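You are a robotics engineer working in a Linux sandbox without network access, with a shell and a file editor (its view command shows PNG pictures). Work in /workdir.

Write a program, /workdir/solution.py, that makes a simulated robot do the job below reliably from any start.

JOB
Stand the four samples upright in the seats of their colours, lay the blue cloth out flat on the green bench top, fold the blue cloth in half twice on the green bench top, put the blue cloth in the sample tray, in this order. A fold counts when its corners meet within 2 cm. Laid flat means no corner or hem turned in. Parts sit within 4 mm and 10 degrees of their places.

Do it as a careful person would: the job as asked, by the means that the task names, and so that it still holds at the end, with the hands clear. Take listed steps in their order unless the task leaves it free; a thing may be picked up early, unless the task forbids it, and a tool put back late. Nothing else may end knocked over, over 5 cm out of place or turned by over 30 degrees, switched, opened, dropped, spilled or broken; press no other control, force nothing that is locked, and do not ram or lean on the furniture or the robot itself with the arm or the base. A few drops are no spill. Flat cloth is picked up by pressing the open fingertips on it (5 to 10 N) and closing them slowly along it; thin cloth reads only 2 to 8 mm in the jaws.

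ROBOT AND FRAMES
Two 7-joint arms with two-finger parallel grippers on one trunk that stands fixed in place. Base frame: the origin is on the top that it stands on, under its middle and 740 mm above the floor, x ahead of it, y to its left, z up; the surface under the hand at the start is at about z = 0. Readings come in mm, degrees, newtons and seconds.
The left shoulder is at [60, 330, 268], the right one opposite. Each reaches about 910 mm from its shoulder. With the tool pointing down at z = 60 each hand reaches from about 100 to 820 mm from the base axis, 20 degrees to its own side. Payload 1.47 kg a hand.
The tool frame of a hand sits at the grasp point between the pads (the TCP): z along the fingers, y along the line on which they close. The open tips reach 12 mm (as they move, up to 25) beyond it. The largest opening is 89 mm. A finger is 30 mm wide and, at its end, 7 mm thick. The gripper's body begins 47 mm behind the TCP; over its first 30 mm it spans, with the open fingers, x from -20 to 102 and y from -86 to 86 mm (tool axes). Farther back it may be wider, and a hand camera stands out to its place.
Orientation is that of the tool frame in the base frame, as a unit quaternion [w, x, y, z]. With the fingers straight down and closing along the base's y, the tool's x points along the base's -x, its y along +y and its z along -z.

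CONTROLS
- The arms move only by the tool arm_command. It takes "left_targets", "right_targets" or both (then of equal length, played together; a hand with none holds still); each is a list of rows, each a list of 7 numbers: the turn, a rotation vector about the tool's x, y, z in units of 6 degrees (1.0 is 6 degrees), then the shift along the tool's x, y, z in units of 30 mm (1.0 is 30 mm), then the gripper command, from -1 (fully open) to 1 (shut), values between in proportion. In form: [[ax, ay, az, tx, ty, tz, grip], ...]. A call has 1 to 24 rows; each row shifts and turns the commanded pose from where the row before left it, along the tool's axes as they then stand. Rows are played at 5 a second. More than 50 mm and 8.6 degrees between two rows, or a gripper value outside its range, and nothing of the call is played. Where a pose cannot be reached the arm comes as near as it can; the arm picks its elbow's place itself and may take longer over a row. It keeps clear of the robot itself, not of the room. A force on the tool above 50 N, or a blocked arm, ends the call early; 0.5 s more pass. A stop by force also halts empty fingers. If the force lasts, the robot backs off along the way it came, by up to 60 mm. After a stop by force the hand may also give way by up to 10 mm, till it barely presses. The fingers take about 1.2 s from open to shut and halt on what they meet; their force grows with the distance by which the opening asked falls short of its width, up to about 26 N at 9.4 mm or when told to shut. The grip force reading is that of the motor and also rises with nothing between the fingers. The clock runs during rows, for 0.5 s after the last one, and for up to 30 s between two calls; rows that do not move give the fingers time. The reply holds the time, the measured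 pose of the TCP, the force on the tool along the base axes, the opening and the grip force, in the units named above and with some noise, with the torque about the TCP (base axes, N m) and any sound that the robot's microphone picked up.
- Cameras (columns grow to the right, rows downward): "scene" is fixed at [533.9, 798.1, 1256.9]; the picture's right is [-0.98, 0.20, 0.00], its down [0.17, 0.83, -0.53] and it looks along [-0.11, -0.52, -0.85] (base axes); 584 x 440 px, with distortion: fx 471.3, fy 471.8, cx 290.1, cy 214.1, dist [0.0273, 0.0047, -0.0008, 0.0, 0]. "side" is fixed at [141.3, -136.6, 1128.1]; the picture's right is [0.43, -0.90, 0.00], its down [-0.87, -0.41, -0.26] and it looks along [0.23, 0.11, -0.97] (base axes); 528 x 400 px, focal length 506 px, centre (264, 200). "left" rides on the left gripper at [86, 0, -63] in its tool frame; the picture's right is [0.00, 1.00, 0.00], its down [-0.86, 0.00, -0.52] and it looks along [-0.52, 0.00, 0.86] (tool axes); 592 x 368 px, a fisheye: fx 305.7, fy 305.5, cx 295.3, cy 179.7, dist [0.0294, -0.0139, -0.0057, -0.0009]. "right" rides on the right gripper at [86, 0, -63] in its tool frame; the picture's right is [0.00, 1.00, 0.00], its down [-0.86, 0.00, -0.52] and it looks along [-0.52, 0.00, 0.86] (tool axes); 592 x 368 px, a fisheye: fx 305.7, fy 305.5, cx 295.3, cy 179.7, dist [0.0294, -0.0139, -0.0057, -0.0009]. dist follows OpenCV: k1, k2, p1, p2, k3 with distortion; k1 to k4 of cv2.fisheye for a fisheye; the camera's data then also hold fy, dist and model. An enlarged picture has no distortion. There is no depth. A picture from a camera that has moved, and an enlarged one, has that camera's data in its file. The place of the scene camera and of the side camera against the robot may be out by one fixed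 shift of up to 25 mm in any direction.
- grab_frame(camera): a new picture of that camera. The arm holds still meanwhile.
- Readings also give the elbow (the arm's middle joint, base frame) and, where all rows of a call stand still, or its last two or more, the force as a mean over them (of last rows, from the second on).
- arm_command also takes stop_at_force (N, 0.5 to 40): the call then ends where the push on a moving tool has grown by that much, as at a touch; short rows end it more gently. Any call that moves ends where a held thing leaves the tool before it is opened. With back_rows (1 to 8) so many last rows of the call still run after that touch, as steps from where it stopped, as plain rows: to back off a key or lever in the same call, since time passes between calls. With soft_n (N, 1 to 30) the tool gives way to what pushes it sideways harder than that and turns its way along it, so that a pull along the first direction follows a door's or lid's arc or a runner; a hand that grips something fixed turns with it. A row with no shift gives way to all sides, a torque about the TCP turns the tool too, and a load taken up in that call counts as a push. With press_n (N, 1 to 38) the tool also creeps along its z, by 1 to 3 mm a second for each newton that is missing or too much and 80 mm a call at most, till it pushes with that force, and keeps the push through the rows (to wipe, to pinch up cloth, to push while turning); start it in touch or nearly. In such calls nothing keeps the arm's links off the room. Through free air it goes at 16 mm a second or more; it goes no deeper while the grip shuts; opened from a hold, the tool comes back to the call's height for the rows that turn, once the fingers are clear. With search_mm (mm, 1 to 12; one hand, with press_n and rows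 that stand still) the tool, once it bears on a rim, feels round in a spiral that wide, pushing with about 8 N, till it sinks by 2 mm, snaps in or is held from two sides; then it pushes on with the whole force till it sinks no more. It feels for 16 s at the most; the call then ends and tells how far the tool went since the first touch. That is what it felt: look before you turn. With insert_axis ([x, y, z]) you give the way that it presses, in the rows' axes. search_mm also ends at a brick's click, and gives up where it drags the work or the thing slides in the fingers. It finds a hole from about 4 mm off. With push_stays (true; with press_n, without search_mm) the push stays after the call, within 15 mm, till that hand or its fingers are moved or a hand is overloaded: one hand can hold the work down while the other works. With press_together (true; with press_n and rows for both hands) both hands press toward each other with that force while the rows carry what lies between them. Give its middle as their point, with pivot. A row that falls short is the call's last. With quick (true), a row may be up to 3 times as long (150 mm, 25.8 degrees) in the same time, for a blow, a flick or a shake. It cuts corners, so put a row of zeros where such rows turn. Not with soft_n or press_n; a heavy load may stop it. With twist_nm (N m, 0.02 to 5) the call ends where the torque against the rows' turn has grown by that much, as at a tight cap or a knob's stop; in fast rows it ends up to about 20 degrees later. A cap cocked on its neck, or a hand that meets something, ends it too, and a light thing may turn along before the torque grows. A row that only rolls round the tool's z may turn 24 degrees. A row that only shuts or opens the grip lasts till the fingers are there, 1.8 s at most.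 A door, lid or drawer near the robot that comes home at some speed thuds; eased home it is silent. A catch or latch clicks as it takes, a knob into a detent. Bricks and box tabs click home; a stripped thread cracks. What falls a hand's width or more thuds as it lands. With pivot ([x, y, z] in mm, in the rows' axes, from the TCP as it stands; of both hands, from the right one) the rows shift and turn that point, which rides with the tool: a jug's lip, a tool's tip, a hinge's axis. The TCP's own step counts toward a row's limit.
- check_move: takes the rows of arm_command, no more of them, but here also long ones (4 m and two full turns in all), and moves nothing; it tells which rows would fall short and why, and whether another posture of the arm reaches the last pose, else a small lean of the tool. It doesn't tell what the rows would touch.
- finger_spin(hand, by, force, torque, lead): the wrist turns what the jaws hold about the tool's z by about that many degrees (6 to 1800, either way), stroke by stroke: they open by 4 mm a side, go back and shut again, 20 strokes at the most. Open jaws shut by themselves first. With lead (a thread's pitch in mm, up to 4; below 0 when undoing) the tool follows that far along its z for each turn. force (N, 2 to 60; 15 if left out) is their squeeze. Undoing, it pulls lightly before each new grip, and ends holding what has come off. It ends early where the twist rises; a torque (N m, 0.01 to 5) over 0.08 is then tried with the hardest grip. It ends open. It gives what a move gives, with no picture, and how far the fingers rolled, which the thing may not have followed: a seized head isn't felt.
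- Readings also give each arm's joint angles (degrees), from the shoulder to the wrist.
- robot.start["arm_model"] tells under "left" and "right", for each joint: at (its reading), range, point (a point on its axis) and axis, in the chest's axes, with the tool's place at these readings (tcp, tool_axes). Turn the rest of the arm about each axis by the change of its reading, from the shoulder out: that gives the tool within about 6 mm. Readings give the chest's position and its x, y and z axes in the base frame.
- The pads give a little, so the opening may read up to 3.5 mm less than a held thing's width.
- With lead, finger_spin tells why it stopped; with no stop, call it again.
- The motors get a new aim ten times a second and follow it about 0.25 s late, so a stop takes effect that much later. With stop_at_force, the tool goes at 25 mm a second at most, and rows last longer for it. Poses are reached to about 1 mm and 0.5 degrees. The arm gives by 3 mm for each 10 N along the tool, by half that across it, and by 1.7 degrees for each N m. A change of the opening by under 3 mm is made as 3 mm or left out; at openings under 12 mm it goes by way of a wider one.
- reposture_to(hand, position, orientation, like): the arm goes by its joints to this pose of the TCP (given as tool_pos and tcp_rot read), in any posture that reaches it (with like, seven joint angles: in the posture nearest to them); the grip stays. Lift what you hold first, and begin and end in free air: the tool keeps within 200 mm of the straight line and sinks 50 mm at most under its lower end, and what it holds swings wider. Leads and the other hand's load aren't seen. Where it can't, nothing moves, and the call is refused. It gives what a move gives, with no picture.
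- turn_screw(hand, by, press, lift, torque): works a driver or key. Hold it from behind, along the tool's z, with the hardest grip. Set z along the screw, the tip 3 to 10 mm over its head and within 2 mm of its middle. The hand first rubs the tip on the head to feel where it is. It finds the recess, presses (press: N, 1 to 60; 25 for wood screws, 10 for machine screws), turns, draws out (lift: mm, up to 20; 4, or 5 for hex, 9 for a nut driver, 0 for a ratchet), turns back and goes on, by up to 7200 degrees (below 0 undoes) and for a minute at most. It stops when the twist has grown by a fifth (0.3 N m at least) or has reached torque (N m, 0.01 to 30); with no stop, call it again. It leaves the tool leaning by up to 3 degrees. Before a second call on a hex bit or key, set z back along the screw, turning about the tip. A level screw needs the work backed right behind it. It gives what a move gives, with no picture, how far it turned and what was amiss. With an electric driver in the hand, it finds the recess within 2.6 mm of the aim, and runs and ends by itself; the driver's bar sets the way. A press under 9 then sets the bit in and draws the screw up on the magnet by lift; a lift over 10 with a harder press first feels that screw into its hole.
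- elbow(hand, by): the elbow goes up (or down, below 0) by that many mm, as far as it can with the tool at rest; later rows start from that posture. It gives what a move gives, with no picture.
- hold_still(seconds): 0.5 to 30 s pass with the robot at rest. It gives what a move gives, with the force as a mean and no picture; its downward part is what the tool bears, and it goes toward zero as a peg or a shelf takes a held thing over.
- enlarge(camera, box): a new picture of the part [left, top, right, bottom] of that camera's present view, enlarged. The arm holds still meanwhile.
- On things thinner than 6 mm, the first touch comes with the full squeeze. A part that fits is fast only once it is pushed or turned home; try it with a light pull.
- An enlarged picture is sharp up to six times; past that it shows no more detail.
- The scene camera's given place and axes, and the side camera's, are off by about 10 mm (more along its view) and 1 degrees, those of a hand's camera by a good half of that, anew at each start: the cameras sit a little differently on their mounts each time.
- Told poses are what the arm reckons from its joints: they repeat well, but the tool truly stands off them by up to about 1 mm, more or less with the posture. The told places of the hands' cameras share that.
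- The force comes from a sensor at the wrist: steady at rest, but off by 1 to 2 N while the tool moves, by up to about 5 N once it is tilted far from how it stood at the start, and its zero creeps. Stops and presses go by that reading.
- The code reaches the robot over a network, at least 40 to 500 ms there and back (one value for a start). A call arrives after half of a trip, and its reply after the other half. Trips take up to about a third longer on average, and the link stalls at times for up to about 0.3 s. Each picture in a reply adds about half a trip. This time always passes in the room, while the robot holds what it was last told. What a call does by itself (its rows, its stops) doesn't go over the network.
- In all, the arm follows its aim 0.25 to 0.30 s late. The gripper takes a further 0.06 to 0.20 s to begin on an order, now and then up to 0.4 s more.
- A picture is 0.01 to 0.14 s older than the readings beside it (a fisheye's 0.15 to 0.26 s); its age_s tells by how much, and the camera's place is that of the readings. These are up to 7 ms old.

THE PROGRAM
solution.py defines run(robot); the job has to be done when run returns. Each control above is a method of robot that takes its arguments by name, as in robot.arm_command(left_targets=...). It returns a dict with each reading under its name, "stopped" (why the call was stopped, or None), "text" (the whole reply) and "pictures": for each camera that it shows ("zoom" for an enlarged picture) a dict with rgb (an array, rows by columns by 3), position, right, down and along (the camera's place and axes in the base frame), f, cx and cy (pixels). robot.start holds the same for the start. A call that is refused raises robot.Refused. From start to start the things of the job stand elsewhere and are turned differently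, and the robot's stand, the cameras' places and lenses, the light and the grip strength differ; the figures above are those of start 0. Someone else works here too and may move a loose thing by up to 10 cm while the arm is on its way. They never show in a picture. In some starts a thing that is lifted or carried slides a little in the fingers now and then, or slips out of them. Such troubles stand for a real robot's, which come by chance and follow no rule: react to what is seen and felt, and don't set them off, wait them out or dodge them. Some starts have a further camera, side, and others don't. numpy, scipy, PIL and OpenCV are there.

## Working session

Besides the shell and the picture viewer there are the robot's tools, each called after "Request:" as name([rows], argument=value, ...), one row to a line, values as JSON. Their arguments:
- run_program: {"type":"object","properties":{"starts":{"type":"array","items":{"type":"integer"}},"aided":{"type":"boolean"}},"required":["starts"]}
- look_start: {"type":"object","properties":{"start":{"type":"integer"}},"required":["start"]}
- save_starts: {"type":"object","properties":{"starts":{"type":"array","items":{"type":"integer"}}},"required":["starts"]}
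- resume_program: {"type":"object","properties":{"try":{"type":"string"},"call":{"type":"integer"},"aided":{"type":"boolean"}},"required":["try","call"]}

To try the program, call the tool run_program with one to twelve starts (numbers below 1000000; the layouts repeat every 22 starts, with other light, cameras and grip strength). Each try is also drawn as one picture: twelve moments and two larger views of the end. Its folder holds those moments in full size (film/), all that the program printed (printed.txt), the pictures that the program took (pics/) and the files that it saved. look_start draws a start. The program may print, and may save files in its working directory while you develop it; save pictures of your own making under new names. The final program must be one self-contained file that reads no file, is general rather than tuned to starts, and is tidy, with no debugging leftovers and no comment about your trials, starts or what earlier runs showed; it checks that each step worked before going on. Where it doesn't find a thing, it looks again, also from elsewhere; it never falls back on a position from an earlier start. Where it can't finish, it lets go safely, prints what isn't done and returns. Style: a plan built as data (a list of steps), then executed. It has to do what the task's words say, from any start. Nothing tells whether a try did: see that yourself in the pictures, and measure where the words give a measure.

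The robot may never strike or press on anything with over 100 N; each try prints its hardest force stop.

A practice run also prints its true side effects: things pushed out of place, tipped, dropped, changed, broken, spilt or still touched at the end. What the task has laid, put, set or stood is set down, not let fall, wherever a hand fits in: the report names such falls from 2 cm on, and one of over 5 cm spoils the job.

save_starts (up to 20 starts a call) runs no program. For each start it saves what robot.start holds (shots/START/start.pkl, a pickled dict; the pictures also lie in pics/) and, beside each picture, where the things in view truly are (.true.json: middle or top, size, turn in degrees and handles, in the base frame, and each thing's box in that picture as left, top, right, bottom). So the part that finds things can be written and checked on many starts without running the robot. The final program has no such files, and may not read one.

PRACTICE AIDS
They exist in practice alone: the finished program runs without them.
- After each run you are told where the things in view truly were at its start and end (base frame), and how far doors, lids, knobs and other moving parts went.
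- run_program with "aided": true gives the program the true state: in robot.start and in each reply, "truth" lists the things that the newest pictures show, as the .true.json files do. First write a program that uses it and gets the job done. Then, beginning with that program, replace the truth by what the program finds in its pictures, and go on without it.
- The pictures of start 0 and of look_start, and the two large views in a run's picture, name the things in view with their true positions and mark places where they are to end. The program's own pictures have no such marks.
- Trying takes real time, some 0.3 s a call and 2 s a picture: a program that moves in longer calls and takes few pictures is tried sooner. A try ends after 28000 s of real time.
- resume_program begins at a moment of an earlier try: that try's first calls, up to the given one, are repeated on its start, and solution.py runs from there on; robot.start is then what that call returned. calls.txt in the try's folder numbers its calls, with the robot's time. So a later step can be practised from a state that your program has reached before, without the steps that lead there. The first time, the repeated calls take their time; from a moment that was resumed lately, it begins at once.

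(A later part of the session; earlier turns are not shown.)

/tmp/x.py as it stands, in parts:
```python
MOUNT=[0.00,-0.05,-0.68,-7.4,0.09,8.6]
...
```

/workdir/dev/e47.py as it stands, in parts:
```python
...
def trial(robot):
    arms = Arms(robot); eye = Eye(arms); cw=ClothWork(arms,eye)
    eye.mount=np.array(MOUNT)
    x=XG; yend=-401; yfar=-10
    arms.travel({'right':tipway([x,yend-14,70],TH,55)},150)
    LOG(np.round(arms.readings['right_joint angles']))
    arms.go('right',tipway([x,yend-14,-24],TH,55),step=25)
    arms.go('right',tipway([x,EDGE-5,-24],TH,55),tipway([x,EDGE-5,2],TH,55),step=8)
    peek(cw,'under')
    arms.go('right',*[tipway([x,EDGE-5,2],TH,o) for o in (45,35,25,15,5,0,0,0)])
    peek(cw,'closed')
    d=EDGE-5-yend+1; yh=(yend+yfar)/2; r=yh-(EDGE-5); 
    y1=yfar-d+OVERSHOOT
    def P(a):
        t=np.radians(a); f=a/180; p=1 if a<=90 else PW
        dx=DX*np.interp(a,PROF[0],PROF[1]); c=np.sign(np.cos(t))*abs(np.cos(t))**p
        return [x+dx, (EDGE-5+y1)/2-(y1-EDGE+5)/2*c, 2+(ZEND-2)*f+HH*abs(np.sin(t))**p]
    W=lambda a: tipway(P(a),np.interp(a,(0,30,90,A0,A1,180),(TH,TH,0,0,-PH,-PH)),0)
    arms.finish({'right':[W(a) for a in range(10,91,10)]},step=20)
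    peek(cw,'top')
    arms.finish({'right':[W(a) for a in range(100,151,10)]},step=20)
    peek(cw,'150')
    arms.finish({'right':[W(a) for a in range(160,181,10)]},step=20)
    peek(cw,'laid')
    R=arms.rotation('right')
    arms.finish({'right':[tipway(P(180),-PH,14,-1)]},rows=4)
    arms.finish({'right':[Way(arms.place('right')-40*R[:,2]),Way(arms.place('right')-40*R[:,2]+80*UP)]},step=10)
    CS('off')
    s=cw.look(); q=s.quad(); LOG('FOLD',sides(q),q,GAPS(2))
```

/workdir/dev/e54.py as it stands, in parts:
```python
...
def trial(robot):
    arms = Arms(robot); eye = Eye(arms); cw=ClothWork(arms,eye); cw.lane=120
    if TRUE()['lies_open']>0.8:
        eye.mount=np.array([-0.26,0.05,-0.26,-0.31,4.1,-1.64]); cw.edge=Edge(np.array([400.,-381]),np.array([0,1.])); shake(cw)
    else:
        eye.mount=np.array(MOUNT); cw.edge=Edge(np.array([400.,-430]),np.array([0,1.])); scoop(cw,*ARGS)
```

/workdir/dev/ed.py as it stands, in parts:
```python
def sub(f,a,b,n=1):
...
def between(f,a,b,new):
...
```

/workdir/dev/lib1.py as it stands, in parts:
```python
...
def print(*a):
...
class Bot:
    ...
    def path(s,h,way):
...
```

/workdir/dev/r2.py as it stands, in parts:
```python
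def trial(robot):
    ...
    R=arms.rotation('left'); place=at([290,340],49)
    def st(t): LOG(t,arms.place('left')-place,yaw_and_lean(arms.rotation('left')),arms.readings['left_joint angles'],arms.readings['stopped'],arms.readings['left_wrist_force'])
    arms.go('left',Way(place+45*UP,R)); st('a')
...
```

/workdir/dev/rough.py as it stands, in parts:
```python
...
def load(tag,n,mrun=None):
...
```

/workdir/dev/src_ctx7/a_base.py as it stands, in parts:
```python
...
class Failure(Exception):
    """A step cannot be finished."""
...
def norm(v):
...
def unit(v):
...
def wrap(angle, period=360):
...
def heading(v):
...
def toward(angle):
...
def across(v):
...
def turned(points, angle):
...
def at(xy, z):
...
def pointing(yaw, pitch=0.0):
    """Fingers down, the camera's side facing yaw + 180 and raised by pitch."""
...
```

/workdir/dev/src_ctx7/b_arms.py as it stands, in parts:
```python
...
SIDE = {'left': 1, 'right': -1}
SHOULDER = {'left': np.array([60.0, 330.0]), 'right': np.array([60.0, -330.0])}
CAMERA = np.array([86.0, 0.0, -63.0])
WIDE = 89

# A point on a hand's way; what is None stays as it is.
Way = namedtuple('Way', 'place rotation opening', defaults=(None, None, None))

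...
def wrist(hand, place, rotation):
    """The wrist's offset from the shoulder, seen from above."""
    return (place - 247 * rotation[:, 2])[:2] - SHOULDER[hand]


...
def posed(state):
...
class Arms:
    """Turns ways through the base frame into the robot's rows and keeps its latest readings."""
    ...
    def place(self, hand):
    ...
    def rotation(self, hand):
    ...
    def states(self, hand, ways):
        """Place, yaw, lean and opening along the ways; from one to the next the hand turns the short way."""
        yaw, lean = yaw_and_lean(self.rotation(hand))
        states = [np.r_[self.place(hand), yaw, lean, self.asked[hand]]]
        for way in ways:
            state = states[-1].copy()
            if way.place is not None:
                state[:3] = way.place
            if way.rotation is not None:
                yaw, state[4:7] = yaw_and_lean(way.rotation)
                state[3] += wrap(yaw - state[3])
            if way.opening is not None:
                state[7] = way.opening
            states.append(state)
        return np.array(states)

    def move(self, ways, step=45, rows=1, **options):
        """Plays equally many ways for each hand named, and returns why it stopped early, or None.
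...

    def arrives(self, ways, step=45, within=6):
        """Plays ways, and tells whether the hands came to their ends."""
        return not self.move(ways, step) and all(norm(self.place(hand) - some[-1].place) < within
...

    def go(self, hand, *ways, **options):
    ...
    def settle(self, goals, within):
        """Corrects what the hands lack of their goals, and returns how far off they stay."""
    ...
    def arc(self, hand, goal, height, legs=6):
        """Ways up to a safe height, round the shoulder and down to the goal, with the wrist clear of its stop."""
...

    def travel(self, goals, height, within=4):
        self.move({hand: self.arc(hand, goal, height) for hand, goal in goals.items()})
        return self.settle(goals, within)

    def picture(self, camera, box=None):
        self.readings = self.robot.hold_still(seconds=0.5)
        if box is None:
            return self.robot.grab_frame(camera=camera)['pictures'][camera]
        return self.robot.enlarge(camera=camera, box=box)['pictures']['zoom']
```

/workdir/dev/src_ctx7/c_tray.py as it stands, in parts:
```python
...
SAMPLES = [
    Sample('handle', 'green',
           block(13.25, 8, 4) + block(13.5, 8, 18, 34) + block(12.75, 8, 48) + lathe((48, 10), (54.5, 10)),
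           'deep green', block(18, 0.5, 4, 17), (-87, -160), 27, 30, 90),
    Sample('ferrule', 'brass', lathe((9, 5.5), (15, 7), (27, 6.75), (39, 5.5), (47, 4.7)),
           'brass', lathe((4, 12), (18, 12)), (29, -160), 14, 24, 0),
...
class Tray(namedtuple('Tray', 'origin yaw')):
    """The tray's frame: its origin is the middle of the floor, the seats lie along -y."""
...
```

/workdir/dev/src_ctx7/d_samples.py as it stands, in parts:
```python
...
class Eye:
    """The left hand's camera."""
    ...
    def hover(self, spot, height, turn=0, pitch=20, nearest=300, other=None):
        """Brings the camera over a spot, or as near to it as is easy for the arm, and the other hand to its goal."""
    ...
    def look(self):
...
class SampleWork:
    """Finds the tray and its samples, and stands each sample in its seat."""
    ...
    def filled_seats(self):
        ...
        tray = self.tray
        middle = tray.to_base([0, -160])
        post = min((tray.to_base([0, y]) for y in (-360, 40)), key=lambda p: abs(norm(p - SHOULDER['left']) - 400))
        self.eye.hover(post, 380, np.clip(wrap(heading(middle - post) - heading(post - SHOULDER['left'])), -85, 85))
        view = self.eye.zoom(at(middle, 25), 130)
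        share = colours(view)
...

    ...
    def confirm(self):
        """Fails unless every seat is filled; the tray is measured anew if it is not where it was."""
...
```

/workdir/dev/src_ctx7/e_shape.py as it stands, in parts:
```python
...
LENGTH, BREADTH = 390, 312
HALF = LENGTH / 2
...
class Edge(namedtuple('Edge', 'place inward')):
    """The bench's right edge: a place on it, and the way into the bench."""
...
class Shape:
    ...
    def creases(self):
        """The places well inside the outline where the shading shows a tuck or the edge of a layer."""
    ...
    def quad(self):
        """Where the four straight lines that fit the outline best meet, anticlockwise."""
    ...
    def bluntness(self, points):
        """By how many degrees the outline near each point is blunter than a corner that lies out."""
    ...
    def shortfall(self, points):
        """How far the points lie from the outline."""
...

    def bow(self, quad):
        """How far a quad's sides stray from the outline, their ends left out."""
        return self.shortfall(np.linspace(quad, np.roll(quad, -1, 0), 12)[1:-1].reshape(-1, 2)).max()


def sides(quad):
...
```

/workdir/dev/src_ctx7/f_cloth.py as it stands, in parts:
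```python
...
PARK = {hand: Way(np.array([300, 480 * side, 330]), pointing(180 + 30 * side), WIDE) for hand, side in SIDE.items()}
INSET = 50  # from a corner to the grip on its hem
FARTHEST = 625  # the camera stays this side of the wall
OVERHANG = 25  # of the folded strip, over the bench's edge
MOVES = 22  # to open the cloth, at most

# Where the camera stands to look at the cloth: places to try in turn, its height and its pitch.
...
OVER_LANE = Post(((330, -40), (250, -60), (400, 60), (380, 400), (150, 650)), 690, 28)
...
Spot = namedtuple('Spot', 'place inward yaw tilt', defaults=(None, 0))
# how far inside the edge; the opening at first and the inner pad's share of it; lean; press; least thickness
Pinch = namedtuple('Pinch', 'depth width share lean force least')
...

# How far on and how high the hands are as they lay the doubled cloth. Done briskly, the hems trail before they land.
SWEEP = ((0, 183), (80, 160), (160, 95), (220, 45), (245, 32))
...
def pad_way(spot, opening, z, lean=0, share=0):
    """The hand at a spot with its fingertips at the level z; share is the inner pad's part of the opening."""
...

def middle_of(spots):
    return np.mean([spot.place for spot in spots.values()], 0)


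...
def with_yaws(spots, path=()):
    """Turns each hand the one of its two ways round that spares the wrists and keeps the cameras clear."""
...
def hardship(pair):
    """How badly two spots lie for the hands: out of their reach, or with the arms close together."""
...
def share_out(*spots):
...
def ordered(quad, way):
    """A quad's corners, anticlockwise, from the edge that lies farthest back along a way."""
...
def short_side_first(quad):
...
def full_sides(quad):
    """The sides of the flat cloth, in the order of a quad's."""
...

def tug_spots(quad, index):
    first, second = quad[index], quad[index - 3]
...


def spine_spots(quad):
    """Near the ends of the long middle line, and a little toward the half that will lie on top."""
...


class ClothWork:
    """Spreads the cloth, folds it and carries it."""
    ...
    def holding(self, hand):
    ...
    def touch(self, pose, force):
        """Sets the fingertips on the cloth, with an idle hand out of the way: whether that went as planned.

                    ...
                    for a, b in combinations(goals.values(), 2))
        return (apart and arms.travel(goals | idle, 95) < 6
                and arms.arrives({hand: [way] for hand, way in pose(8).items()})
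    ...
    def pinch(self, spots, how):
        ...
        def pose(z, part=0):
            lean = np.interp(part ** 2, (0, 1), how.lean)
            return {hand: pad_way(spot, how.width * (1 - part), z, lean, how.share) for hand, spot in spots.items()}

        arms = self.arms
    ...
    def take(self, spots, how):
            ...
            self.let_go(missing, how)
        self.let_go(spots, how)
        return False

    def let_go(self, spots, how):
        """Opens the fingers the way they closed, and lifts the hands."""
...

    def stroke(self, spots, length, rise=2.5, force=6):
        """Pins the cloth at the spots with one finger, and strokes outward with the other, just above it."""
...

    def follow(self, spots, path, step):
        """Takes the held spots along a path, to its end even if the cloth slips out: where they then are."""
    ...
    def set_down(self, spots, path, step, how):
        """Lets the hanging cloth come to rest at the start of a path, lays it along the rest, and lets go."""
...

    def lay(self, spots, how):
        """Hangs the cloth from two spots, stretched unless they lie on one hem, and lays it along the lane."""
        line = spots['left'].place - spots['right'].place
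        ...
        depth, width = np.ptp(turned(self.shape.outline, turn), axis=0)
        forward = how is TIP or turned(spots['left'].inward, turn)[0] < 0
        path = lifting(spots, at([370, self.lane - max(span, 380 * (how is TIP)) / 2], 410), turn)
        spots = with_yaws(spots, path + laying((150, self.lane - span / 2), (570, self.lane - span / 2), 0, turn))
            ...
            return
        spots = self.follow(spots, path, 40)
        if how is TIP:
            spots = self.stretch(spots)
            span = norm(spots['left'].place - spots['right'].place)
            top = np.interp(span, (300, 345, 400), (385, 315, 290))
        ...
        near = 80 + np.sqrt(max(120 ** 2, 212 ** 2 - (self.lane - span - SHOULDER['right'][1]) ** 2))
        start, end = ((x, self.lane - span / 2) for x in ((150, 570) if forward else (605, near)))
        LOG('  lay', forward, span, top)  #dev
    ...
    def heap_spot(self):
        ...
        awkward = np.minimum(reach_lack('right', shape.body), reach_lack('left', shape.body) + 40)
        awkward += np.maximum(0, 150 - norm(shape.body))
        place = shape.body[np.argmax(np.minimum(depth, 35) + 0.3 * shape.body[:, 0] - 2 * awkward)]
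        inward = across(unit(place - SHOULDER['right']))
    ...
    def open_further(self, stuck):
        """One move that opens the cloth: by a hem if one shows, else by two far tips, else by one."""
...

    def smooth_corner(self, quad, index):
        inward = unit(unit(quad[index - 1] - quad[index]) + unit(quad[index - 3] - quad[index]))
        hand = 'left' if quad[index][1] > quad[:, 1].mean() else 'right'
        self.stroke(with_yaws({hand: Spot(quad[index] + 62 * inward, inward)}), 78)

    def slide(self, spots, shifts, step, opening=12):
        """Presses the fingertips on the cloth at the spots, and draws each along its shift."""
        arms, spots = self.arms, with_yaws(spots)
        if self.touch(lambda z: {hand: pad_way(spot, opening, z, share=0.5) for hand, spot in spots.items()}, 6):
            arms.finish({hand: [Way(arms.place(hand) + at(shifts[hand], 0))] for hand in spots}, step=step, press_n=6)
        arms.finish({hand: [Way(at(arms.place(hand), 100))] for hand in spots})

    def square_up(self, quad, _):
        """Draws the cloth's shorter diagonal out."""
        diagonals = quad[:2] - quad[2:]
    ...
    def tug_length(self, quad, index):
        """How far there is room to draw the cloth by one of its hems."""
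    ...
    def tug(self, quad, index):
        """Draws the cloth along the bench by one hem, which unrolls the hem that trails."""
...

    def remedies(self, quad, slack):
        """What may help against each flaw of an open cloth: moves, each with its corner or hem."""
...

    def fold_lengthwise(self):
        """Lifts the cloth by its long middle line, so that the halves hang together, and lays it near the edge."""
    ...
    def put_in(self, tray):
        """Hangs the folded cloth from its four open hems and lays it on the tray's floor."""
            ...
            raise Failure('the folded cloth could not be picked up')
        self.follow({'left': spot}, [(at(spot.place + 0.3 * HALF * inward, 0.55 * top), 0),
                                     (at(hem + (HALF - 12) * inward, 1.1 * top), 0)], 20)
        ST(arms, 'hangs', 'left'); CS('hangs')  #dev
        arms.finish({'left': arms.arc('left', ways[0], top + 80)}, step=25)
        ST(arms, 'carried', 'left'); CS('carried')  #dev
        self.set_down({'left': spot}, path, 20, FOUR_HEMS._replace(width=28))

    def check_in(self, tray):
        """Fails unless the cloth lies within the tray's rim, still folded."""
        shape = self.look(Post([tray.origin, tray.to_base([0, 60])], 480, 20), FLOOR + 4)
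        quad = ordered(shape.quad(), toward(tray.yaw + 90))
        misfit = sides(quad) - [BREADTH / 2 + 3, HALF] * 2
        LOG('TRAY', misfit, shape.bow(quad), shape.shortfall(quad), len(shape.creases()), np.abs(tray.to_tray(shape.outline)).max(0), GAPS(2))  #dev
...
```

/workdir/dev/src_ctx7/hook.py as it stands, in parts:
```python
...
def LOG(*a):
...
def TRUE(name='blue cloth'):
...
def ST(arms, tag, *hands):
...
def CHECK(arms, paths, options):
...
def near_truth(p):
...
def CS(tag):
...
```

```bash
cd /workdir; cat > /tmp/ed1.py <<'E'
exec(open('dev/ed.py').read())
B='src/b_arms.py'; F='src/f_cloth.py'; D='src/d_samples.py'
sub(B,'''WIDE = 89
''','''WIDE = 89
SHOULDER_HEIGHT = 268
WRIST_BACK, WRIST_ASIDE, STRETCH = 247, 76, 640  # from the TCP to the wrist, and from there to the shoulder at most
''')
sub(B,'''    return (place - 247 * rotation[:, 2])[:2] - SHOULDER[hand]
''','''    return (place - WRIST_BACK * rotation[:, 2])[:2] - SHOULDER[hand]


def within_reach(hand, place, rotation):
    """The place, drawn toward the shoulder as far as is needed to keep the elbow bent."""
    shoulder = at(SHOULDER[hand], SHOULDER_HEIGHT)
    places = np.linspace(place, at(shoulder, place[2]), 400)
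    local = (places - shoulder) @ rotation
    return places[np.argmax(np.hypot(norm(local[:, :2]) - WRIST_ASIDE, local[:, 2] - WRIST_BACK) <= STRETCH)]
''')
sub(B,'''                state[7] = way.opening
''','''                state[7] = way.opening
            if way.place is not None:
                state[:3] = within_reach(hand, state[:3], posed(state))
''')
between(B,"            stop = re.search(r'row (\\d+)'","    def arrives(",'''            short = re.search(r'out of reach.*?row \\d+', self.readings['text'])
            stop = self.readings['stopped'] or (short and short[0])
            last = re.search(r'row (\\d+)', stop or '')
            played = np.sum(np.cumsum(counts) <= (int(last[1]) - 1 if last else 24))
            self.ahead = {hand: some[played:] for hand, some in self.ahead.items()}
            CHECK(self, paths, options)  #dev
            if stop:
                return stop
        return None

    def finish(self, ways, **options):
        """Plays ways to their end, past a slip and past what is out of reach; returns any other stop."""
        for _ in range(12):
            stop = self.move(ways, **options) or ''
            if 'out of reach' in stop:
                ways = {hand: some[1:] for hand, some in self.ahead.items()}
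            elif 'left the tool' in stop:
                ways = self.ahead
            else:
                break
        return stop

''')
between(B,"    def travel(","    def picture(",'''    def travel(self, goals, height, within=4):
        """Brings empty hands to their goals, and returns how far off they stay."""
        for hand in goals:
            self.relax(hand, height)
        self.finish({hand: self.arc(hand, goal, height) for hand, goal in goals.items()})
        return self.settle(goals, within)

    def relax(self, hand, height):
        """Brings an arm that has drifted into a strained posture back to one with its elbow up."""
        joints = self.readings[hand + '_joint angles']
        if abs(joints[1]) < 95 and abs(joints[2]) < 85 and joints[3] > 25:
            return
        LOG('RELAX', hand, joints)  #dev
        bearing = np.clip(SIDE[hand] * heading(self.place(hand)[:2] - SHOULDER[hand]), 0, 60) * SIDE[hand]
        self.go(hand, Way(at(self.place(hand), max(self.place(hand)[2], height, 200))))
        try:
            self.readings = self.robot.reposture_to(
                hand=hand, position=at(SHOULDER[hand] + 350 * toward(bearing), 380).tolist(),
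                orientation=np.roll(Rotation.from_matrix(pointing(bearing + 180)).as_quat(), 1).tolist(),
                like=[-SIDE[hand] * bearing, -25, 0, 100, 0, 55, 0])
        except self.robot.Refused as reason:
            print(f'The {hand} arm keeps its posture: {reason}')
        LOG('RELAXED', self.readings[hand + '_joint angles'], self.readings['stopped'])  #dev

''')
sub(D,'''        self.eye.hover(post, 380, np.clip(wrap(heading(middle - post) - heading(post - SHOULDER['left'])), -85, 85))
''','''        bearing = wrap(heading(middle - post) - heading(post - SHOULDER['left']))
        turn = np.clip(bearing, -85, 85)
        self.eye.hover(post, 380, turn, pitch=20 + 25 * toward(bearing - turn)[0])
''')
E
cat dev/ed.py; python /tmp/ed1.py; grep -n "pitch=20 + 25" -B8 -A5 src/d_samples.py; python - <<'E'
import pickle,glob
s=pickle.load(open(glob.glob('/workdir/shots/*/start.pkl')[0],'rb'))
for j in s['arm_model']['left'].items(): print(j)
E
```

```text
def sub(f,a,b,n=1):
    s=open('/workdir/src/'+f).read(); assert s.count(a)>=1,(f,a); s=s.replace(a,b) if n==0 else s.replace(a,b,n); open('/workdir/src/'+f,'w').write(s)
def between(f,a,b,new):
    s=open('/workdir/src/'+f).read(); i=s.index(a); j=s.index(b,i) if b else len(s); open('/workdir/src/'+f,'w').write(s[:i]+new+s[j:])
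('at', [-87.02, -15.02, -1.5, 112.48, -0.37, 82.48, 91.54])
('range', [[-175.0, 175.0], [-116.0, 118.0], [-175.0, 175.0], [-3.0, 181.0], [-175.0, 175.0], [-95.0, 178.0], [-175.0, 175.0]])
('point', [[60.0, 330.0, 0.0], [60.0, 330.0, 0.0], [56.1, 254.2, 283.0], [57.3, 304.9, 296.6], [66.4, 654.4, 329.0], [66.4, 654.4, 329.0], [68.5, 730.5, 232.1]])
('axis', [[0.0, 0.0, -1.0], [-0.9987, 0.0519, 0.0], [0.0135, 0.2588, -0.9658], [-0.9996, 0.0266, -0.0068], [-0.0273, -0.9912, 0.1299], [-0.9996, 0.0275, -0.0004], [-0.0004, -0.0009, 1.0]])
('slides', [False, False, False, False, False, False, False])
('tcp', [68.6, 730.6, 82.3])
('tool_axes', [[-1.0, 0.0006, -0.0004], [0.0006, 1.0, 0.0009], [0.0004, 0.0009, -1.0]])Traceback (most recent call last):
  File "/tmp/ed1.py", line 3, in <module>
    sub(B,'''WIDE = 89
    ~~~^^^^^^^^^^^^^^^
    ''','''WIDE = 89
    ^^^^^^^^^^^^^^^^
    SHOULDER_HEIGHT = 268
    ^^^^^^^^^^^^^^^^^^^^^
    WRIST_BACK, WRIST_ASIDE, STRETCH = 247, 76, 640  # from the TCP to the wrist, and from there to the shoulder at most
    ^^^^^^^^^^^^^^^^^^^^^^^^^^^^^^^^^^^^^^^^^^^^^^^^^^^^^^^^^^^^^^^^^^^^^^^^^^^^^^^^^^^^^^^^^^^^^^^^^^^^^^^^^^^^^^^^^^^^
    ''')
    ^^^^
  File "<string>", line 3, in sub
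FileNotFoundError: [Errno 2] No such file or directory: '/workdir/src/src/b_arms.py'
```

```bash
cd /workdir; sed -i "s#B='src/b_arms.py'; F='src/f_cloth.py'; D='src/d_samples.py'#B='b_arms.py'; F='f_cloth.py'; D='d_samples.py'#" /tmp/ed1.py; python /tmp/ed1.py
cat > /tmp/ed2.py <<'E'
exec(open('dev/ed.py').read())
F='f_cloth.py'
sub(F,'''FARTHEST = 625  # the camera stays this side of the wall
''','''FARTHEST = 625  # the camera and the cloth stay this side of the wall
WALL = 688
BODY = np.array([[x, y, -60] for x in (-20, 102) for y in (-86, 86)])  # the gripper's outline, in the tool's frame
''')
between(F,"# how far inside the edge;","# How far on and how high",'''# how far inside the edge; the opening at first and the inner pad's share of it; its height over the outer pad;
# the press; the least thickness in the jaws
Pinch = namedtuple('Pinch', 'depth width share rise force least')
TIP = Pinch(48, 42, 0, 0, 7, 1.2)
MIDDLE = Pinch(0, 42, 0.5, 0, 7, 1.2)
ONE_HEM = Pinch(33, 37, 0, 0, 6, 1.2)
FOUR_HEMS = Pinch(50, 60, 0, 1.5, 9, 5.4)

''')
sub(F,'''def middle_of(spots):''','''def lean_for(rise, opening):
    """The lean that lifts one fingertip so far above the other."""
    return np.clip(np.degrees(rise / (opening + 7)), -6, 6)


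def middle_of(spots):''')
sub(F,'''        return (apart and arms.travel''','''        clear = all((way.place + BODY @ way.rotation.T)[:, 0].max() < WALL for way in goals.values())
        return (apart and clear and arms.travel''')
sub(F,'''            lean = np.interp(part ** 2, (0, 1), how.lean)
            return {hand: pad_way(spot, how.width * (1 - part), z, lean, how.share) for hand, spot in spots.items()}
''','''            opening = how.width * (1 - part)
            return {hand: pad_way(spot, opening, z, lean_for(how.rise, opening), how.share) for hand, spot in spots.items()}
''')
sub(F,'''        self.let_go(spots, how)
        return False
''','''        self.let_go(spots, how)
        self.tail = None
        return False
''')
between(F,"    def stroke(","    def follow(",'''    def stroke(self, spots, force=8):
        """Pins the cloth at the spots with one finger, and strokes outward with the other, which hardly presses."""
        def pose(z, gap=10):
            return {hand: pad_way(spot, gap, z, lean_for(-1, gap)) for hand, spot in spots.items()}

        arms = self.arms
        if self.touch(pose, force):
            levels = {hand: arms.place(hand)[2] - way.place[2] for hand, way in pose(0).items()}
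            for gaps in np.linspace(10, 86, 13)[1:].reshape(3, 4):
                arms.move({hand: [pose(level, gap)[hand] for gap in gaps] for hand, level in levels.items()}, press_n=force)
                CS('stroked')  #dev
        arms.move({hand: [Way(at(arms.place(hand), 100))] for hand in spots})

''')
sub(F,'''    def lay(self, spots, how):
        """Hangs the cloth from two spots, stretched unless they lie on one hem, and lays it along the lane."""''',
'''    def lay(self, spots, how, flip=False):
        """Hangs the cloth from two spots, stretched unless they lie on one hem, and lays it along the lane."""''')
sub(F,'''        forward = how is TIP or turned(spots['left'].inward, turn)[0] < 0
''','''        forward = how is TIP or (turned(spots['left'].inward, turn)[0] < 0) != flip
''')
sub(F,'''        spots = self.follow(spots, path, 40)
        if how is TIP:''','''        spots = self.follow(spots, path, 40)
        if flip:
            spots = {hand: spot._replace(inward=-spot.inward) for hand, spot in spots.items()}
        if how is TIP:''')
sub(F,"else (605, near)))","else (585 if top > 350 else 605, near)))")
sub(F,'''        awkward += np.maximum(0, 150 - norm(shape.body))
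''','''        awkward += np.maximum(0, 150 - norm(shape.body)) + np.maximum(0, shape.body[:, 0] - 530)
''')
between(F,"    def smooth_corner(","    def slide(",'''    def smooth_corner(self, quad, index):
        """Strokes a corner out, from behind where its tip lies if it is turned over."""
        corner, outline = quad[index], self.shape.outline
        lack = outline[norm(outline - corner).argmin()] - corner
        inward = unit(lack + 8 * unit(unit(quad[index - 1] - corner) + unit(quad[index - 3] - corner)))
        hand = 'left' if corner[1] > quad[:, 1].mean() else 'right'
        self.stroke(with_yaws({hand: Spot(corner + max(2 * norm(lack) + 24, 70) * inward, inward)}))

    def turn_over(self, quad, index):
        """Lays the cloth on its other face, by the short hem that does not end at a corner."""
        side = min(((index + 1) % 4, (index + 2) % 4), key=lambda side: sides(quad)[side])
        self.lay(edge_spots(quad, side, INSET, ONE_HEM.depth), ONE_HEM, flip=True)

''')
between(F,"def tug_spots(","def spine_spots(",'''def edge_spots(quad, index, inset=35, depth=20):
    """Spots for the two hands, near the ends of one of a quad's sides."""
    first, second = quad[index], quad[index - 3]
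    along = unit(second - first)
    return share_out(*(Spot(end + depth * across(along), across(along))
                       for end in (first + inset * along, second - inset * along)))


''')
sub(F,'tug_spots(','edge_spots(',0)
sub(F,'''        self.follow({'left': spot}, [(at(spot.place + 0.3 * HALF * inward, 0.55 * top), 0),
                                     (at(hem + (HALF - 12) * inward, 1.1 * top), 0)], 20)
''','''        self.follow({'left': spot}, [(at(spot.place + 0.15 * HALF * inward, 0.55 * top), 0), (at(spot.place, 1.2 * top), 0)], 20)
''')
sub(F,"arms.arc('left', ways[0], top + 80)","arms.arc('left', ways[0], LENGTH + 30)")
E
python /tmp/ed2.py
cat > dev/e55.py <<'E'
def ear(cw):
    s=cw.look(OVER_LANE); q=ordered(s.quad(),(1,0)); i=int(np.argmax(s.shortfall(q)))
    LOG('ear',i,full_sides(q)-sides(q),s.shortfall(q),s.bluntness(q),s.bow(q),len(s.creases()),[near_truth(p) for p in q]); return q,i
def J(arms,tag): LOG(tag,arms.place('right'),np.array(arms.readings['right_joint angles']),np.array(arms.readings['left_joint angles']))
def trial(robot):
    arms = Arms(robot); eye = Eye(arms); cw=ClothWork(arms,eye); cw.lane=120
    if TRUE()['lies_open']>0.8:
        eye.mount=np.array([-0.26,0.05,-0.26,-0.31,4.1,-1.64]); cw.edge=Edge(np.array([400.,-381]),np.array([0,1.]))
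        q,i=ear(cw); J(arms,'j'); cw.turn_over(q,i); J(arms,'j'); q,i=ear(cw)
        cw.tug(q,np.argmax((q + np.roll(q, -1, 0)) @ cw.tail)); q,i=ear(cw)
        cw.smooth_corner(q,i); q,i=ear(cw)
    else:
        eye.mount=np.array(MOUNT); cw.edge=Edge(np.array([400.,-430]),np.array([0,1.]))
        sw=SampleWork(arms,eye); sw.tray=Tray(np.array([188.,602]),355); sw.seated={s.name for s in SAMPLES}
        cw.put_in(sw.tray); J(arms,'j'); cw.check_in(sw.tray); J(arms,'j'); sw.confirm(); J(arms,'j')
        global STRETCH
        STRETCH=700
        arms.travel({'right':Way(np.array([500,-150,380.]),pointing(180))},200); J(arms,'a')
        LOG(arms.go('right',Way(np.array([620,-84,420.])),step=30)); J(arms,'b')
        LOG(arms.go('right',Way(np.array([400,-84,200.])),step=30)); J(arms,'c')
        STRETCH=640
        arms.readings['right_joint angles'][3]=min(arms.readings['right_joint angles'][3],20)
        arms.readings['left_joint angles'][3]=20
        arms.travel({'right':PARK['right'],'left':PARK['left']},200); J(arms,'d')
E
sh dev/x.sh e55.py 102_start73 ""
```

```text
(no output)
```

Request:
resume_program(try="102_start73", call=230, aided=true)

```text
start 73: the program ran to its end; ended at 550 s after 33 calls; force stops 0; side effects: none; picture: runs/109_start73/film.png
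truly, at the start (base frame, mm): green handle middle [239.0, 626.0, 30.0], turned -5.0 degrees; red runner middle [226.0, 532.0, 20.0], turned -5.0 degrees; brass ferrule middle [136.0, 535.0, 27.0], turned -5.0 degrees; black end cap middle [149.0, 629.0, 16.0], turned -5.0 degrees; blue cloth middle [164.0, -154.0, 19.0], its own corners [[159.0, -167.0, 1.0], [194.0, -268.0, 13.0], [179.0, -233.0, 1.0], [24.0, -58.0, 1.0]], 29% lying open; green bench top top [345.0, 195.0, 0.0], turned -90.0 degrees; sample tray top [187.0, 601.0, 4.0], turned -5.0 degrees; sample tray middle [184.0, 571.0, 14.0], turned -5.0 degrees
truly, at the end (base frame, mm): green handle middle [86.0, 450.0, 31.0], turned -9.0 degrees; red runner middle [144.0, 445.0, 21.0], turned -4.0 degrees; brass ferrule middle [201.0, 440.0, 28.0], turned -5.0 degrees; black end cap middle [260.0, 434.0, 17.0], turned -4.0 degrees; blue cloth middle [185.0, 632.0, 10.0], its own corners [[124.0, 715.0, 5.0], [120.0, 713.0, 5.0], [125.0, 725.0, 5.0], [129.0, 726.0, 20.0]], 23% lying open; green bench top top [345.0, 195.0, 0.0], turned -90.0 degrees; sample tray top [187.0, 601.0, 4.0], turned -5.0 degrees; sample tray middle [184.0, 571.0, 14.0], turned -5.0 degrees
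```

Request:
resume_program(try="102_start72", call=191, aided=true)

```text
start 72: the program ran to its end; ended at 523 s after 49 calls; force stops 0; side effects: none; picture: runs/110_start72/film.png
truly, at the start (base frame, mm): green handle middle [226.0, 604.0, 30.0], turned -52.0 degrees; red runner middle [148.0, 550.0, 20.0], turned -53.0 degrees; brass ferrule middle [89.0, 618.0, 27.0], turned -52.0 degrees; black end cap middle [167.0, 672.0, 16.0], turned -52.0 degrees; blue cloth middle [216.0, -97.0, 24.0], its own corners [[213.0, -100.0, 3.0], [248.0, -190.0, 25.0], [156.0, -162.0, 3.0], [126.0, 23.0, 2.0]], 23% lying open; green bench top top [345.0, 245.0, 0.0], turned -90.0 degrees; sample tray top [172.0, 625.0, 4.0], turned -52.0 degrees; sample tray middle [148.0, 607.0, 14.0], turned -52.0 degrees
truly, at the end (base frame, mm): green handle middle [-9.0, 598.0, 31.0], turned -53.0 degrees; red runner middle [27.0, 551.0, 21.0], turned -50.0 degrees; brass ferrule middle [61.0, 505.0, 28.0], turned -51.0 degrees; black end cap middle [96.0, 459.0, 17.0], turned -50.0 degrees; blue cloth middle [415.0, 10.0, 2.0], its own corners [[225.0, -130.0, 23.0], [236.0, 170.0, 18.0], [618.0, 154.0, 1.0], [558.0, -106.0, 1.0]], 96% lying open; green bench top top [345.0, 245.0, 0.0], turned -90.0 degrees; sample tray top [171.0, 625.0, 4.0], turned -53.0 degrees
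```

```bash
cd /workdir; cut -c1-230 runs/109*/log.txt runs/110*/log.txt; ls runs/109*/*.jpg runs/110*/*.jpg | tr '\n' ' '
```

```text
#5 look 0.26 (((396,-60,1),(397,-66,2),(396,-56,1),(400,-61,11)),0.27,16.0)
#5 FOLD [-1.54,3.7,-3.6,4.6] 1.84 [1.19,1.21,1.19,2.2] 0 [6,4,11,10,11,12]
#5 carry ([473,-105],[-0.03,-1.00],-182,0) 73.6 (222,222,250,349,367)
#10 pinched t496 ([476,-102,26],[0,3,11],7.3)
#11 hangs t499 ([472,-105,227],[0,0,0],7.3)
#11    hangs [[398,-87,196],[399,-88,206],[400,-90,211],[420,-98,240]]
#14 carried t512 ([181,516,211],[0,0,0],7.3)
#14    carried [[108,538,179],[109,537,189],[110,536,194],[129,527,223]]
#19 j [300,-480,330] [7.9,-44.5,-26.2,132,-17.8,89.1,19.2] [-22.5,-6.2,-47.1,145,-7.5,38.9,-68.8]
#24 look 0.23 (((124,715,5),(120,713,5),(125,725,5),(129,726,20)),0.23,25.0)
#24 TRAY [0.07,-27.0,-6.7,-18.3] 11.7 [0.72,2.6,1.34,3.4] 0 [84.2,123] [4,10,19,13,22,16]
#24 j [300,-480,330] [8.0,-44.5,-26.2,132,-17.9,89.1,18.8] [-51.1,-62.5,-5.9,140,-8.6,82.6,9.8]
#27   cover handle 836 0.74
#27   cover ferrule 277 0.93
#27   cover runner 1583 0.93
#27   cover end cap 1398 0.89
#27 j [300,-480,330] [8.0,-44.5,-26.2,132,-17.9,89.1,18.8] [-13.7,-54.0,-56.9,131,-18.4,79.0,-73.6]
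#28 a [501,-150,380] [30.5,0.40,-8.3,91.6,-0.10,87.9,22.2] [-13.7,-54.0,-56.9,131,-18.4,79.0,-73.6]
#29   TEXT right hand out of reach, approached as far as the arm can: row 5 (row 5: the arm is stretched; short by 19.0 mm and 0.0 degrees)
#29 out of reach, approached as far as the arm can: row 5
#29 b [604,-93.4,415] [25.4,42.5,-7.1,23.1,5.1,114,22.1] [-13.7,-54.0,-56.9,131,-18.4,79.0,-73.6]
#30 None
#30 c [400,-83.1,199] [40.1,-7.6,-3.9,130,-1.00,57.1,36.7] [-13.7,-54.0,-56.9,131,-18.4,79.0,-73.6]
#30 RELAX right (40.1,-7.6,-3.9,20,-1.00,57.1,36.7)
#32 RELAXED (0.30,-23.7,-0.30,115,0.00,88.8,0.00) None
#33 d [299,-479,330] [-14.7,-39.9,-11.8,134,-7.5,85.4,7.0] [-21.4,-39.2,-7.2,134,-4.7,84.9,3.4]
#33 END real 256
#5 look 0.98 (((290,-214,1),(594,-191,1),(579,188,6),(310,141,20)),0.96,20.0)
#5 ear 0 [-0.71,8.1,6.0,-4.7] [36.2,1.17,4.2,3.5] [46.9,0.00,0.00,0.00] 14.3 208 (3@56,0@4,1@5,2@6)
#5 j [300,-480,330] [-13.7,-39.5,-12.5,133,-8.2,85.9,7.3] [22.2,-21.7,19.8,84.6,12.4,88.1,-8.7]
#10 pinched t440 ([540,-168,27],[-1,-2,6],11.2) ([338,-175,25],[1,-2,5],2.3)
#11   lay False 204 385
#16 j [179,-86.1,100] [48.5,-28.9,17.9,166,12.5,42.4,-35.4] [40.7,-39.0,23.9,171,20.4,47.0,136]
#23 look 0.99 (((177,-128,21),(188,168,19),(569,160,1),(518,-103,1)),0.96,21.0)
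#23 ear 2 [7.9,-2.3,-0.89,0.22] [5.2,6.4,36.0,5.0] [0.00,0.00,50.5,0.00] 16.2 141 (1@8,0@8,3@64,2@2)
#36 look 1.00 (((223,-128,23),(232,171,18),(614,161,1),(561,-105,1)),0.97,23.0)
#36 ear 2 [5.5,-1.48,-2.8,-2.4] [6.5,8.9,35.6,3.6] [0.00,0.00,49.6,0.00] 16.2 130 (1@8,0@11,3@64,2@2)
#40    stroked [[224,-129,23],[234,170,18],[615,159,1],[563,-108,0]]
#41    stroked [[225,-130,23],[236,169,19],[618,155,1],[563,-110,1]]
#42    stroked [[225,-130,23],[236,170,18],[618,154,1],[557,-105,1]]
#49 look 0.99 (((225,-130,23),(236,170,18),(618,154,1),(558,-106,1)),0.96,23.0)
#49 ear 2 [1.87,5.3,2.1,-2.2] [6.1,9.7,32.0,3.9] [0.00,0.00,47.4,0.00] 13.3 131 (1@8,0@12,3@62,2@3)
#49 END real 193
runs/109_start73/p003.jpg runs/109_start73/p005.jpg runs/109_start73/p022.jpg runs/109_start73/p024.jpg runs/109_start73/p027.jpg runs/110_start72/p003.jpg runs/110_start72/p005.jpg runs/110_start72/p021.jpg runs/110_start72/p023.jpg runs/110_start72/p034.jpg runs/110_start72/p036.jpg runs/110_start72/p047.jpg runs/110_start72/p049.jpg 
```

```bash
cd /workdir; python dev/pv.py 420 109_73:24,27 110_72:23,36,49
```

```text
(no output)
```

View /workdir/v/m.png

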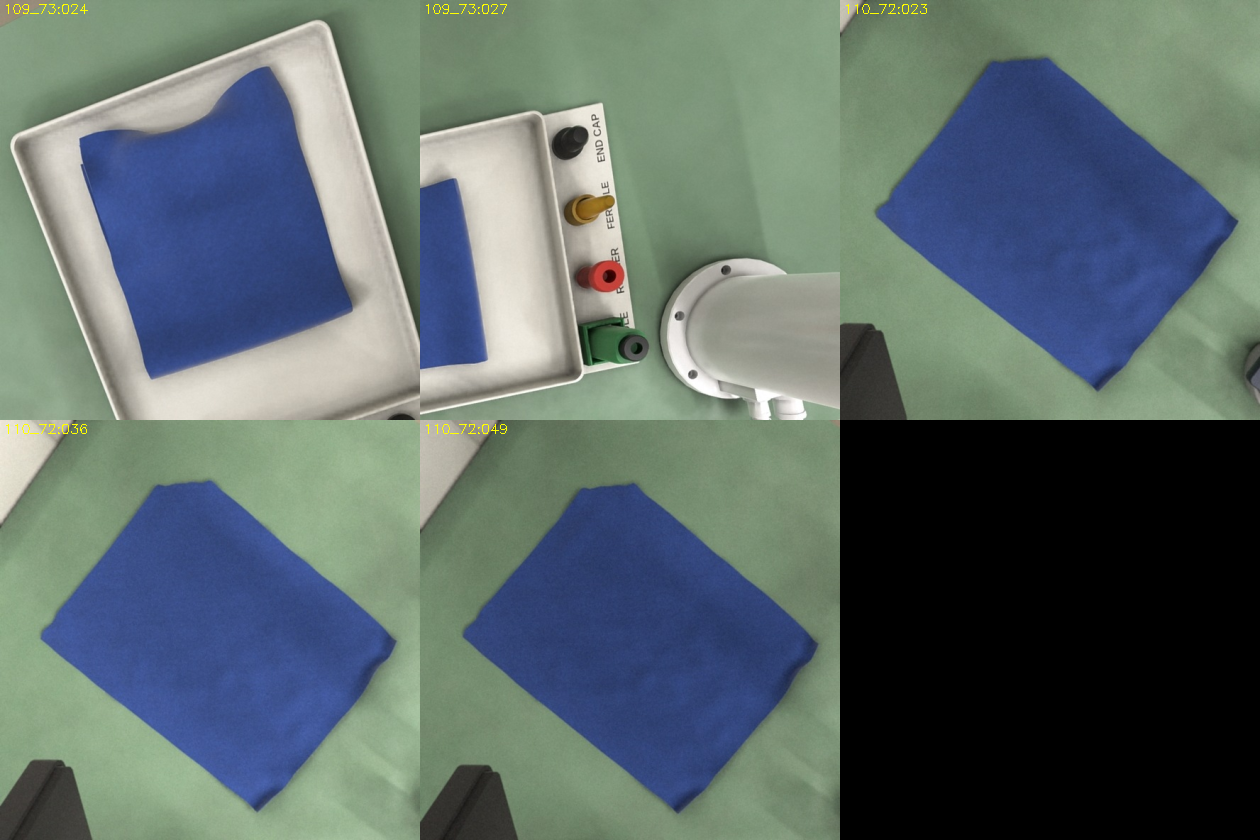

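```bash
cd /workdir; cat > /tmp/ed3.py <<'E'
exec(open('dev/ed.py').read())
F='f_cloth.py'
sub(F,'''MOVES = 22  # to open the cloth, at most
''','''PATIENCE = 2000  # s; no new move to open the cloth is begun after that
''')
between(F,"    def remedies(","    def fold_lengthwise(",'''    def open_quad(self):
        """The cloth's corners, if it lies so far open that its flaws can be dealt with one by one."""
        shape = self.shape
        if shape.spread < 0.88:
            return None
        quad = ordered(shape.quad(), (1, 0))
        LOG('quad', full_sides(quad) - sides(quad), shape.shortfall(quad), shape.bluntness(quad), shape.bow(quad), np.ptp(norm(quad[:2] - quad[2:])), len(shape.creases()), [near_truth(q) for q in quad])  #dev
        if (max(abs(sides(quad) - full_sides(quad))) > 24 or shape.bow(quad, ends=2) > 16
                or max(shape.shortfall(quad)) > 48 or hardship(spine_spots(short_side_first(quad))) > 60):
            return None
        return quad

    def remedies(self, quad, slack):
        """What may help against each flaw of an open cloth: moves, each with its corner or hem."""
        shape, short = self.shape, full_sides(quad) - sides(quad)
        lacks = shape.shortfall(quad)
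        found = [(self.smooth_corner, corner) for corner in np.argsort(-lacks)
                 if lacks[corner] > 13 + slack or shape.bluntness(quad)[corner] > slack]
        if max(lacks) > DOG_EAR:
            return found
        for side in (0, 1):
            if short[side::2].mean() > 4 + slack or short[side::2].max() > 9 + slack:
                found += [(self.tug, side + 1), (self.tug, (side + 3) % 4)]
        if np.ptp(norm(quad[:2] - quad[2:])) > 8 + slack:
            found += [(self.square_up, 0), (self.square_up, 1)]
        return found

    def touch_up(self, slack):
        """Takes the last curls and the skew out of an open cloth: whether it then lies flat."""
        tried = []
        while (quad := self.open_quad()) is not None:
            needed = self.remedies(quad, slack)
            # The hem by which the cloth was laid down tends to curl, even where that hardly shows.
            first = [] if tried or self.tail is None else [(self.tug, np.argmax((quad + np.roll(quad, -1, 0)) @ self.tail))]
            untried = [(move, index) for move, index in first + needed
                       if (move, index) not in tried and (move != self.tug or self.tug_length(quad, index))]
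            if not untried or len(tried) > 5:
                return not needed
            move, index = untried[0]
            LOG('TOUCH', move.__name__, index)  #dev
            tried.append((move, index))
            move(quad, index)
            self.look(OVER_LANE)
        return False

    def spread(self):
        """Works on the cloth until it lies flat and square, with all its corners out."""
        self.tail = None
        best, idle, rounds, tucked = 0, 0, 0, 0
        while self.arms.readings['t'] < PATIENCE:
            rounds += self.look(OVER_LANE).spread > 0.94
            if self.touch_up(slack=np.clip(rounds - 2, 0, 3)):
                return
            opened, quad = self.shape.spread, self.open_quad()
            best, idle = (opened, 0) if opened > min(best + 0.03, 0.88) or idle == 3 else (best, idle + 1)
            lacks = [0] if quad is None else self.shape.shortfall(quad)
            tucked += max(lacks) > DOG_EAR
            # A corner that stays in after a stroke and another laying lies underneath, out of the fingers' reach.
            if max(lacks) > DOG_EAR and tucked % 2 == 0:
                LOG('FLIP')  #dev
                self.turn_over(quad, np.argmax(lacks))
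            else:
                self.open_further(stuck=idle == 3)
        raise Failure('the cloth does not lie flat')

''')
sub(F,'''PATIENCE =''','''DOG_EAR = 16  # a corner that lacks more than this is turned in
PATIENCE =''')
sub('e_shape.py','''    def bow(self, quad):
        """How far a quad's sides stray from the outline, their ends left out."""
        return self.shortfall(np.linspace(quad, np.roll(quad, -1, 0), 12)[1:-1].reshape(-1, 2)).max()''','''    def bow(self, quad, ends=1):
        """How far a quad's sides stray from the outline, with so many of twelve points left out at their ends."""
        return self.shortfall(np.linspace(quad, np.roll(quad, -1, 0), 12)[ends:-ends].reshape(-1, 2)).max()''')
sub(F,'''        ST(arms, 'carried', 'left'); CS('carried')  #dev
        self.set_down({'left': spot}, path, 20, FOUR_HEMS._replace(width=28))
''','''        ST(arms, 'carried', 'left'); CS('carried')  #dev
        if not self.holding('left'):
            raise Failure('the folded cloth slipped out of the fingers')
        self.set_down({'left': spot}, path, 20, FOUR_HEMS._replace(width=28))
        CS('laid')  #dev
        back = unit(path[0][0] - path[-1][0])[:2]
        self.slide({'left': Spot(tray.origin + 25 * unit(back), across(unit(back)))}, {'left': 42 * unit(back)}, 5)
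''')
E
python /tmp/ed3.py; cat > dev/e56.py <<'E'
def trial(robot):
    global FOUR_HEMS
    arms = Arms(robot); eye = Eye(arms); cw=ClothWork(arms,eye); cw.lane=120
    eye.mount=np.array(MOUNT); cw.edge=Edge(np.array([400.,-430]),np.array([0,1.]))
    FOUR_HEMS=Pinch(*HOW)
    tray=Tray(np.array([188.,602]),355)
    cw.put_in(tray); cw.check_in(tray)
E
sh dev/x.sh e56.py 102_start73 "HOW=(50,60,0,1.5,9,5.4)"
for f in runs/*/log.txt; do n=$(grep -c 'gripped' $f); if [ $n -gt 0 ]; then echo "$(dirname $f | cut -c6-) grips=$n failed=$(grep -c FAILED $f) lost=$(grep -c 'LOST' $f) slip=$(grep -B2 FAILED $f | grep -c 'left the tool') search=$(grep -c SEARCHED $f)"; fi; done | tr '\n' ';' | cut -c1-3500
```

```text
034_start0 grips=2 failed=0 lost=0 slip=0 search=0;036_start20 grips=4 failed=0 lost=0 slip=0 search=0;036_start7 grips=4 failed=0 lost=0 slip=0 search=0;037_start40 grips=4 failed=0 lost=0 slip=0 search=0;037_start46 grips=3 failed=1 lost=0 slip=0 search=2;037_start47 grips=4 failed=0 lost=0 slip=0 search=1;037_start48 grips=4 failed=0 lost=0 slip=0 search=0;037_start50 grips=4 failed=0 lost=0 slip=0 search=0;037_start53 grips=4 failed=0 lost=0 slip=0 search=1;037_start54 grips=4 failed=0 lost=0 slip=0 search=0;037_start55 grips=4 failed=0 lost=0 slip=0 search=1;037_start60 grips=4 failed=1 lost=0 slip=0 search=1;037_start61 grips=4 failed=0 lost=0 slip=0 search=0;092_start66 grips=6 failed=2 lost=0 slip=2 search=0;092_start67 grips=5 failed=0 lost=0 slip=0 search=0;092_start68 grips=4 failed=0 lost=0 slip=0 search=0;092_start70 grips=5 failed=0 lost=0 slip=0 search=1;102_start66 grips=4 failed=0 lost=10 slip=0 search=1;102_start67 grips=4 failed=0 lost=0 slip=0 search=0;102_start70 grips=4 failed=0 lost=5 slip=0 search=1;102_start71 grips=5 failed=1 lost=0 slip=0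 search=3;102_start72 grips=5 failed=1 lost=0 slip=1 search=3;102_start73 grips=4 failed=0 lost=0 slip=0 search=0;102_start74 grips=4 failed=0 lost=10 slip=0 search=0;102_start75 grips=4 failed=0 lost=0 slip=0 search=0;
```

Request:
resume_program(try="102_start73", call=230, aided=true)

```text
start 73: the program ran to its end; ended at 538 s after 29 calls; force stops 0; side effects: none; picture: runs/111_start73/film.png
truly, at the start (base frame, mm): green handle middle [239.0, 626.0, 30.0], turned -5.0 degrees; red runner middle [226.0, 532.0, 20.0], turned -5.0 degrees; brass ferrule middle [136.0, 535.0, 27.0], turned -5.0 degrees; black end cap middle [149.0, 629.0, 16.0], turned -5.0 degrees; blue cloth middle [164.0, -154.0, 19.0], its own corners [[159.0, -167.0, 1.0], [194.0, -268.0, 13.0], [179.0, -233.0, 1.0], [24.0, -58.0, 1.0]], 29% lying open; green bench top top [345.0, 195.0, 0.0], turned -90.0 degrees; sample tray top [187.0, 601.0, 4.0], turned -5.0 degrees; sample tray middle [184.0, 571.0, 14.0], turned -5.0 degrees
truly, at the end (base frame, mm): green handle middle [86.0, 450.0, 31.0], turned -9.0 degrees; red runner middle [144.0, 445.0, 21.0], turned -4.0 degrees; brass ferrule middle [201.0, 440.0, 28.0], turned -5.0 degrees; black end cap middle [260.0, 434.0, 17.0], turned -4.0 degrees; blue cloth middle [184.0, 592.0, 10.0], its own corners [[122.0, 673.0, 5.0], [116.0, 670.0, 5.0], [121.0, 685.0, 5.0], [128.0, 680.0, 27.0]], 23% lying open; green bench top top [345.0, 195.0, 0.0], turned -90.0 degrees; sample tray top [187.0, 601.0, 4.0], turned -5.0 degrees; sample tray middle [184.0, 571.0, 14.0], turned -5.0 degrees
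```

```bash
cd /workdir; cut -c1-230 runs/111*/log.txt; python dev/pv.py 420 111_73:-1; for s in 66 72; do grep -B7 -A9 FAILED runs/102_start$s/log.txt | cut -c1-200 | head -24; done
```

```text
#5 look 0.26 (((396,-60,1),(397,-66,2),(396,-56,1),(400,-61,11)),0.27,16.0)
#5 FOLD [-1.54,3.7,-3.6,4.6] 1.84 [1.19,1.21,1.19,2.2] 0 [6,4,11,10,11,12]
#5 carry ([473,-105],[-0.03,-1.00],-182,0) 73.6 (222,222,250,349,367)
#10 pinched t496 ([476,-101,26],[1,3,11],7.3)
#11 hangs t499 ([472,-105,228],[0,0,0],6.9)
#11    hangs [[404,-91,200],[402,-83,207],[414,-77,212],[426,-101,243]]
#14 carried t512 ([181,516,210],[0,0,0],6.9)
#14    carried [[115,534,181],[112,542,189],[125,548,194],[136,524,225]]
#19    laid [[128,713,5],[122,710,5],[129,726,5],[133,720,29]]
#29 look 0.23 (((122,673,5),(116,670,5),(121,685,5),(128,680,27)),0.23,27.0)
#29 TRAY [-0.86,-13.7,-8.0,-20.3] 3.4 [0.54,2.2,1.52,1.07] 35 [82.0,103] [7,12,24,16,27,24]
#29 END real 208
#14 sample end cap [172,678] 0.64
#14 survey 23 [-0.24,0.05,-0.12,-0.50,4.5,-1.63] ([174,625],307) {handle:[227,603] ferrule:[89.9,619] runner:[148,550] end cap:[169,672]} {handle:308 ferrule:306 runner:306 end cap:306}
#14 grip handle (270,0) 2.9
#17 seat handle [-0.55,-0.30] 0.69
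#20 hover handle [0.80,-1.40] 0.83
#23 gripped t49 ([227,605,54],[0,0,0],26.5)
#24   STOPPED stopped in row 4 (left hand): the held thing left the tool; the commanded pose is now the measured one
#25 FAILED t54 ([-7,598,102],[0,0,0],0.00)
#31 outline [146,611] 126 0.73
#34 ends (0.00,0.66)
#41 sample handle [225,603] 0.88
#41 sample ferrule [89.6,619] 0.86
#41 sample runner [148,550] 0.93
#41 sample end cap [170,672] 0.66
#41 survey 24 [-0.26,0.05,-0.26,-0.31,4.1,-1.64] ([174,625],307) {handle:[226,603] ferrule:[89.9,619] runner:[149,550] end cap:[169,672]} {handle:309 ferrule:306 runner:306 end cap:306}
#41 grip handle (270,0) 2.9
#44 seat handle [-0.36,-0.04] 0.71
```

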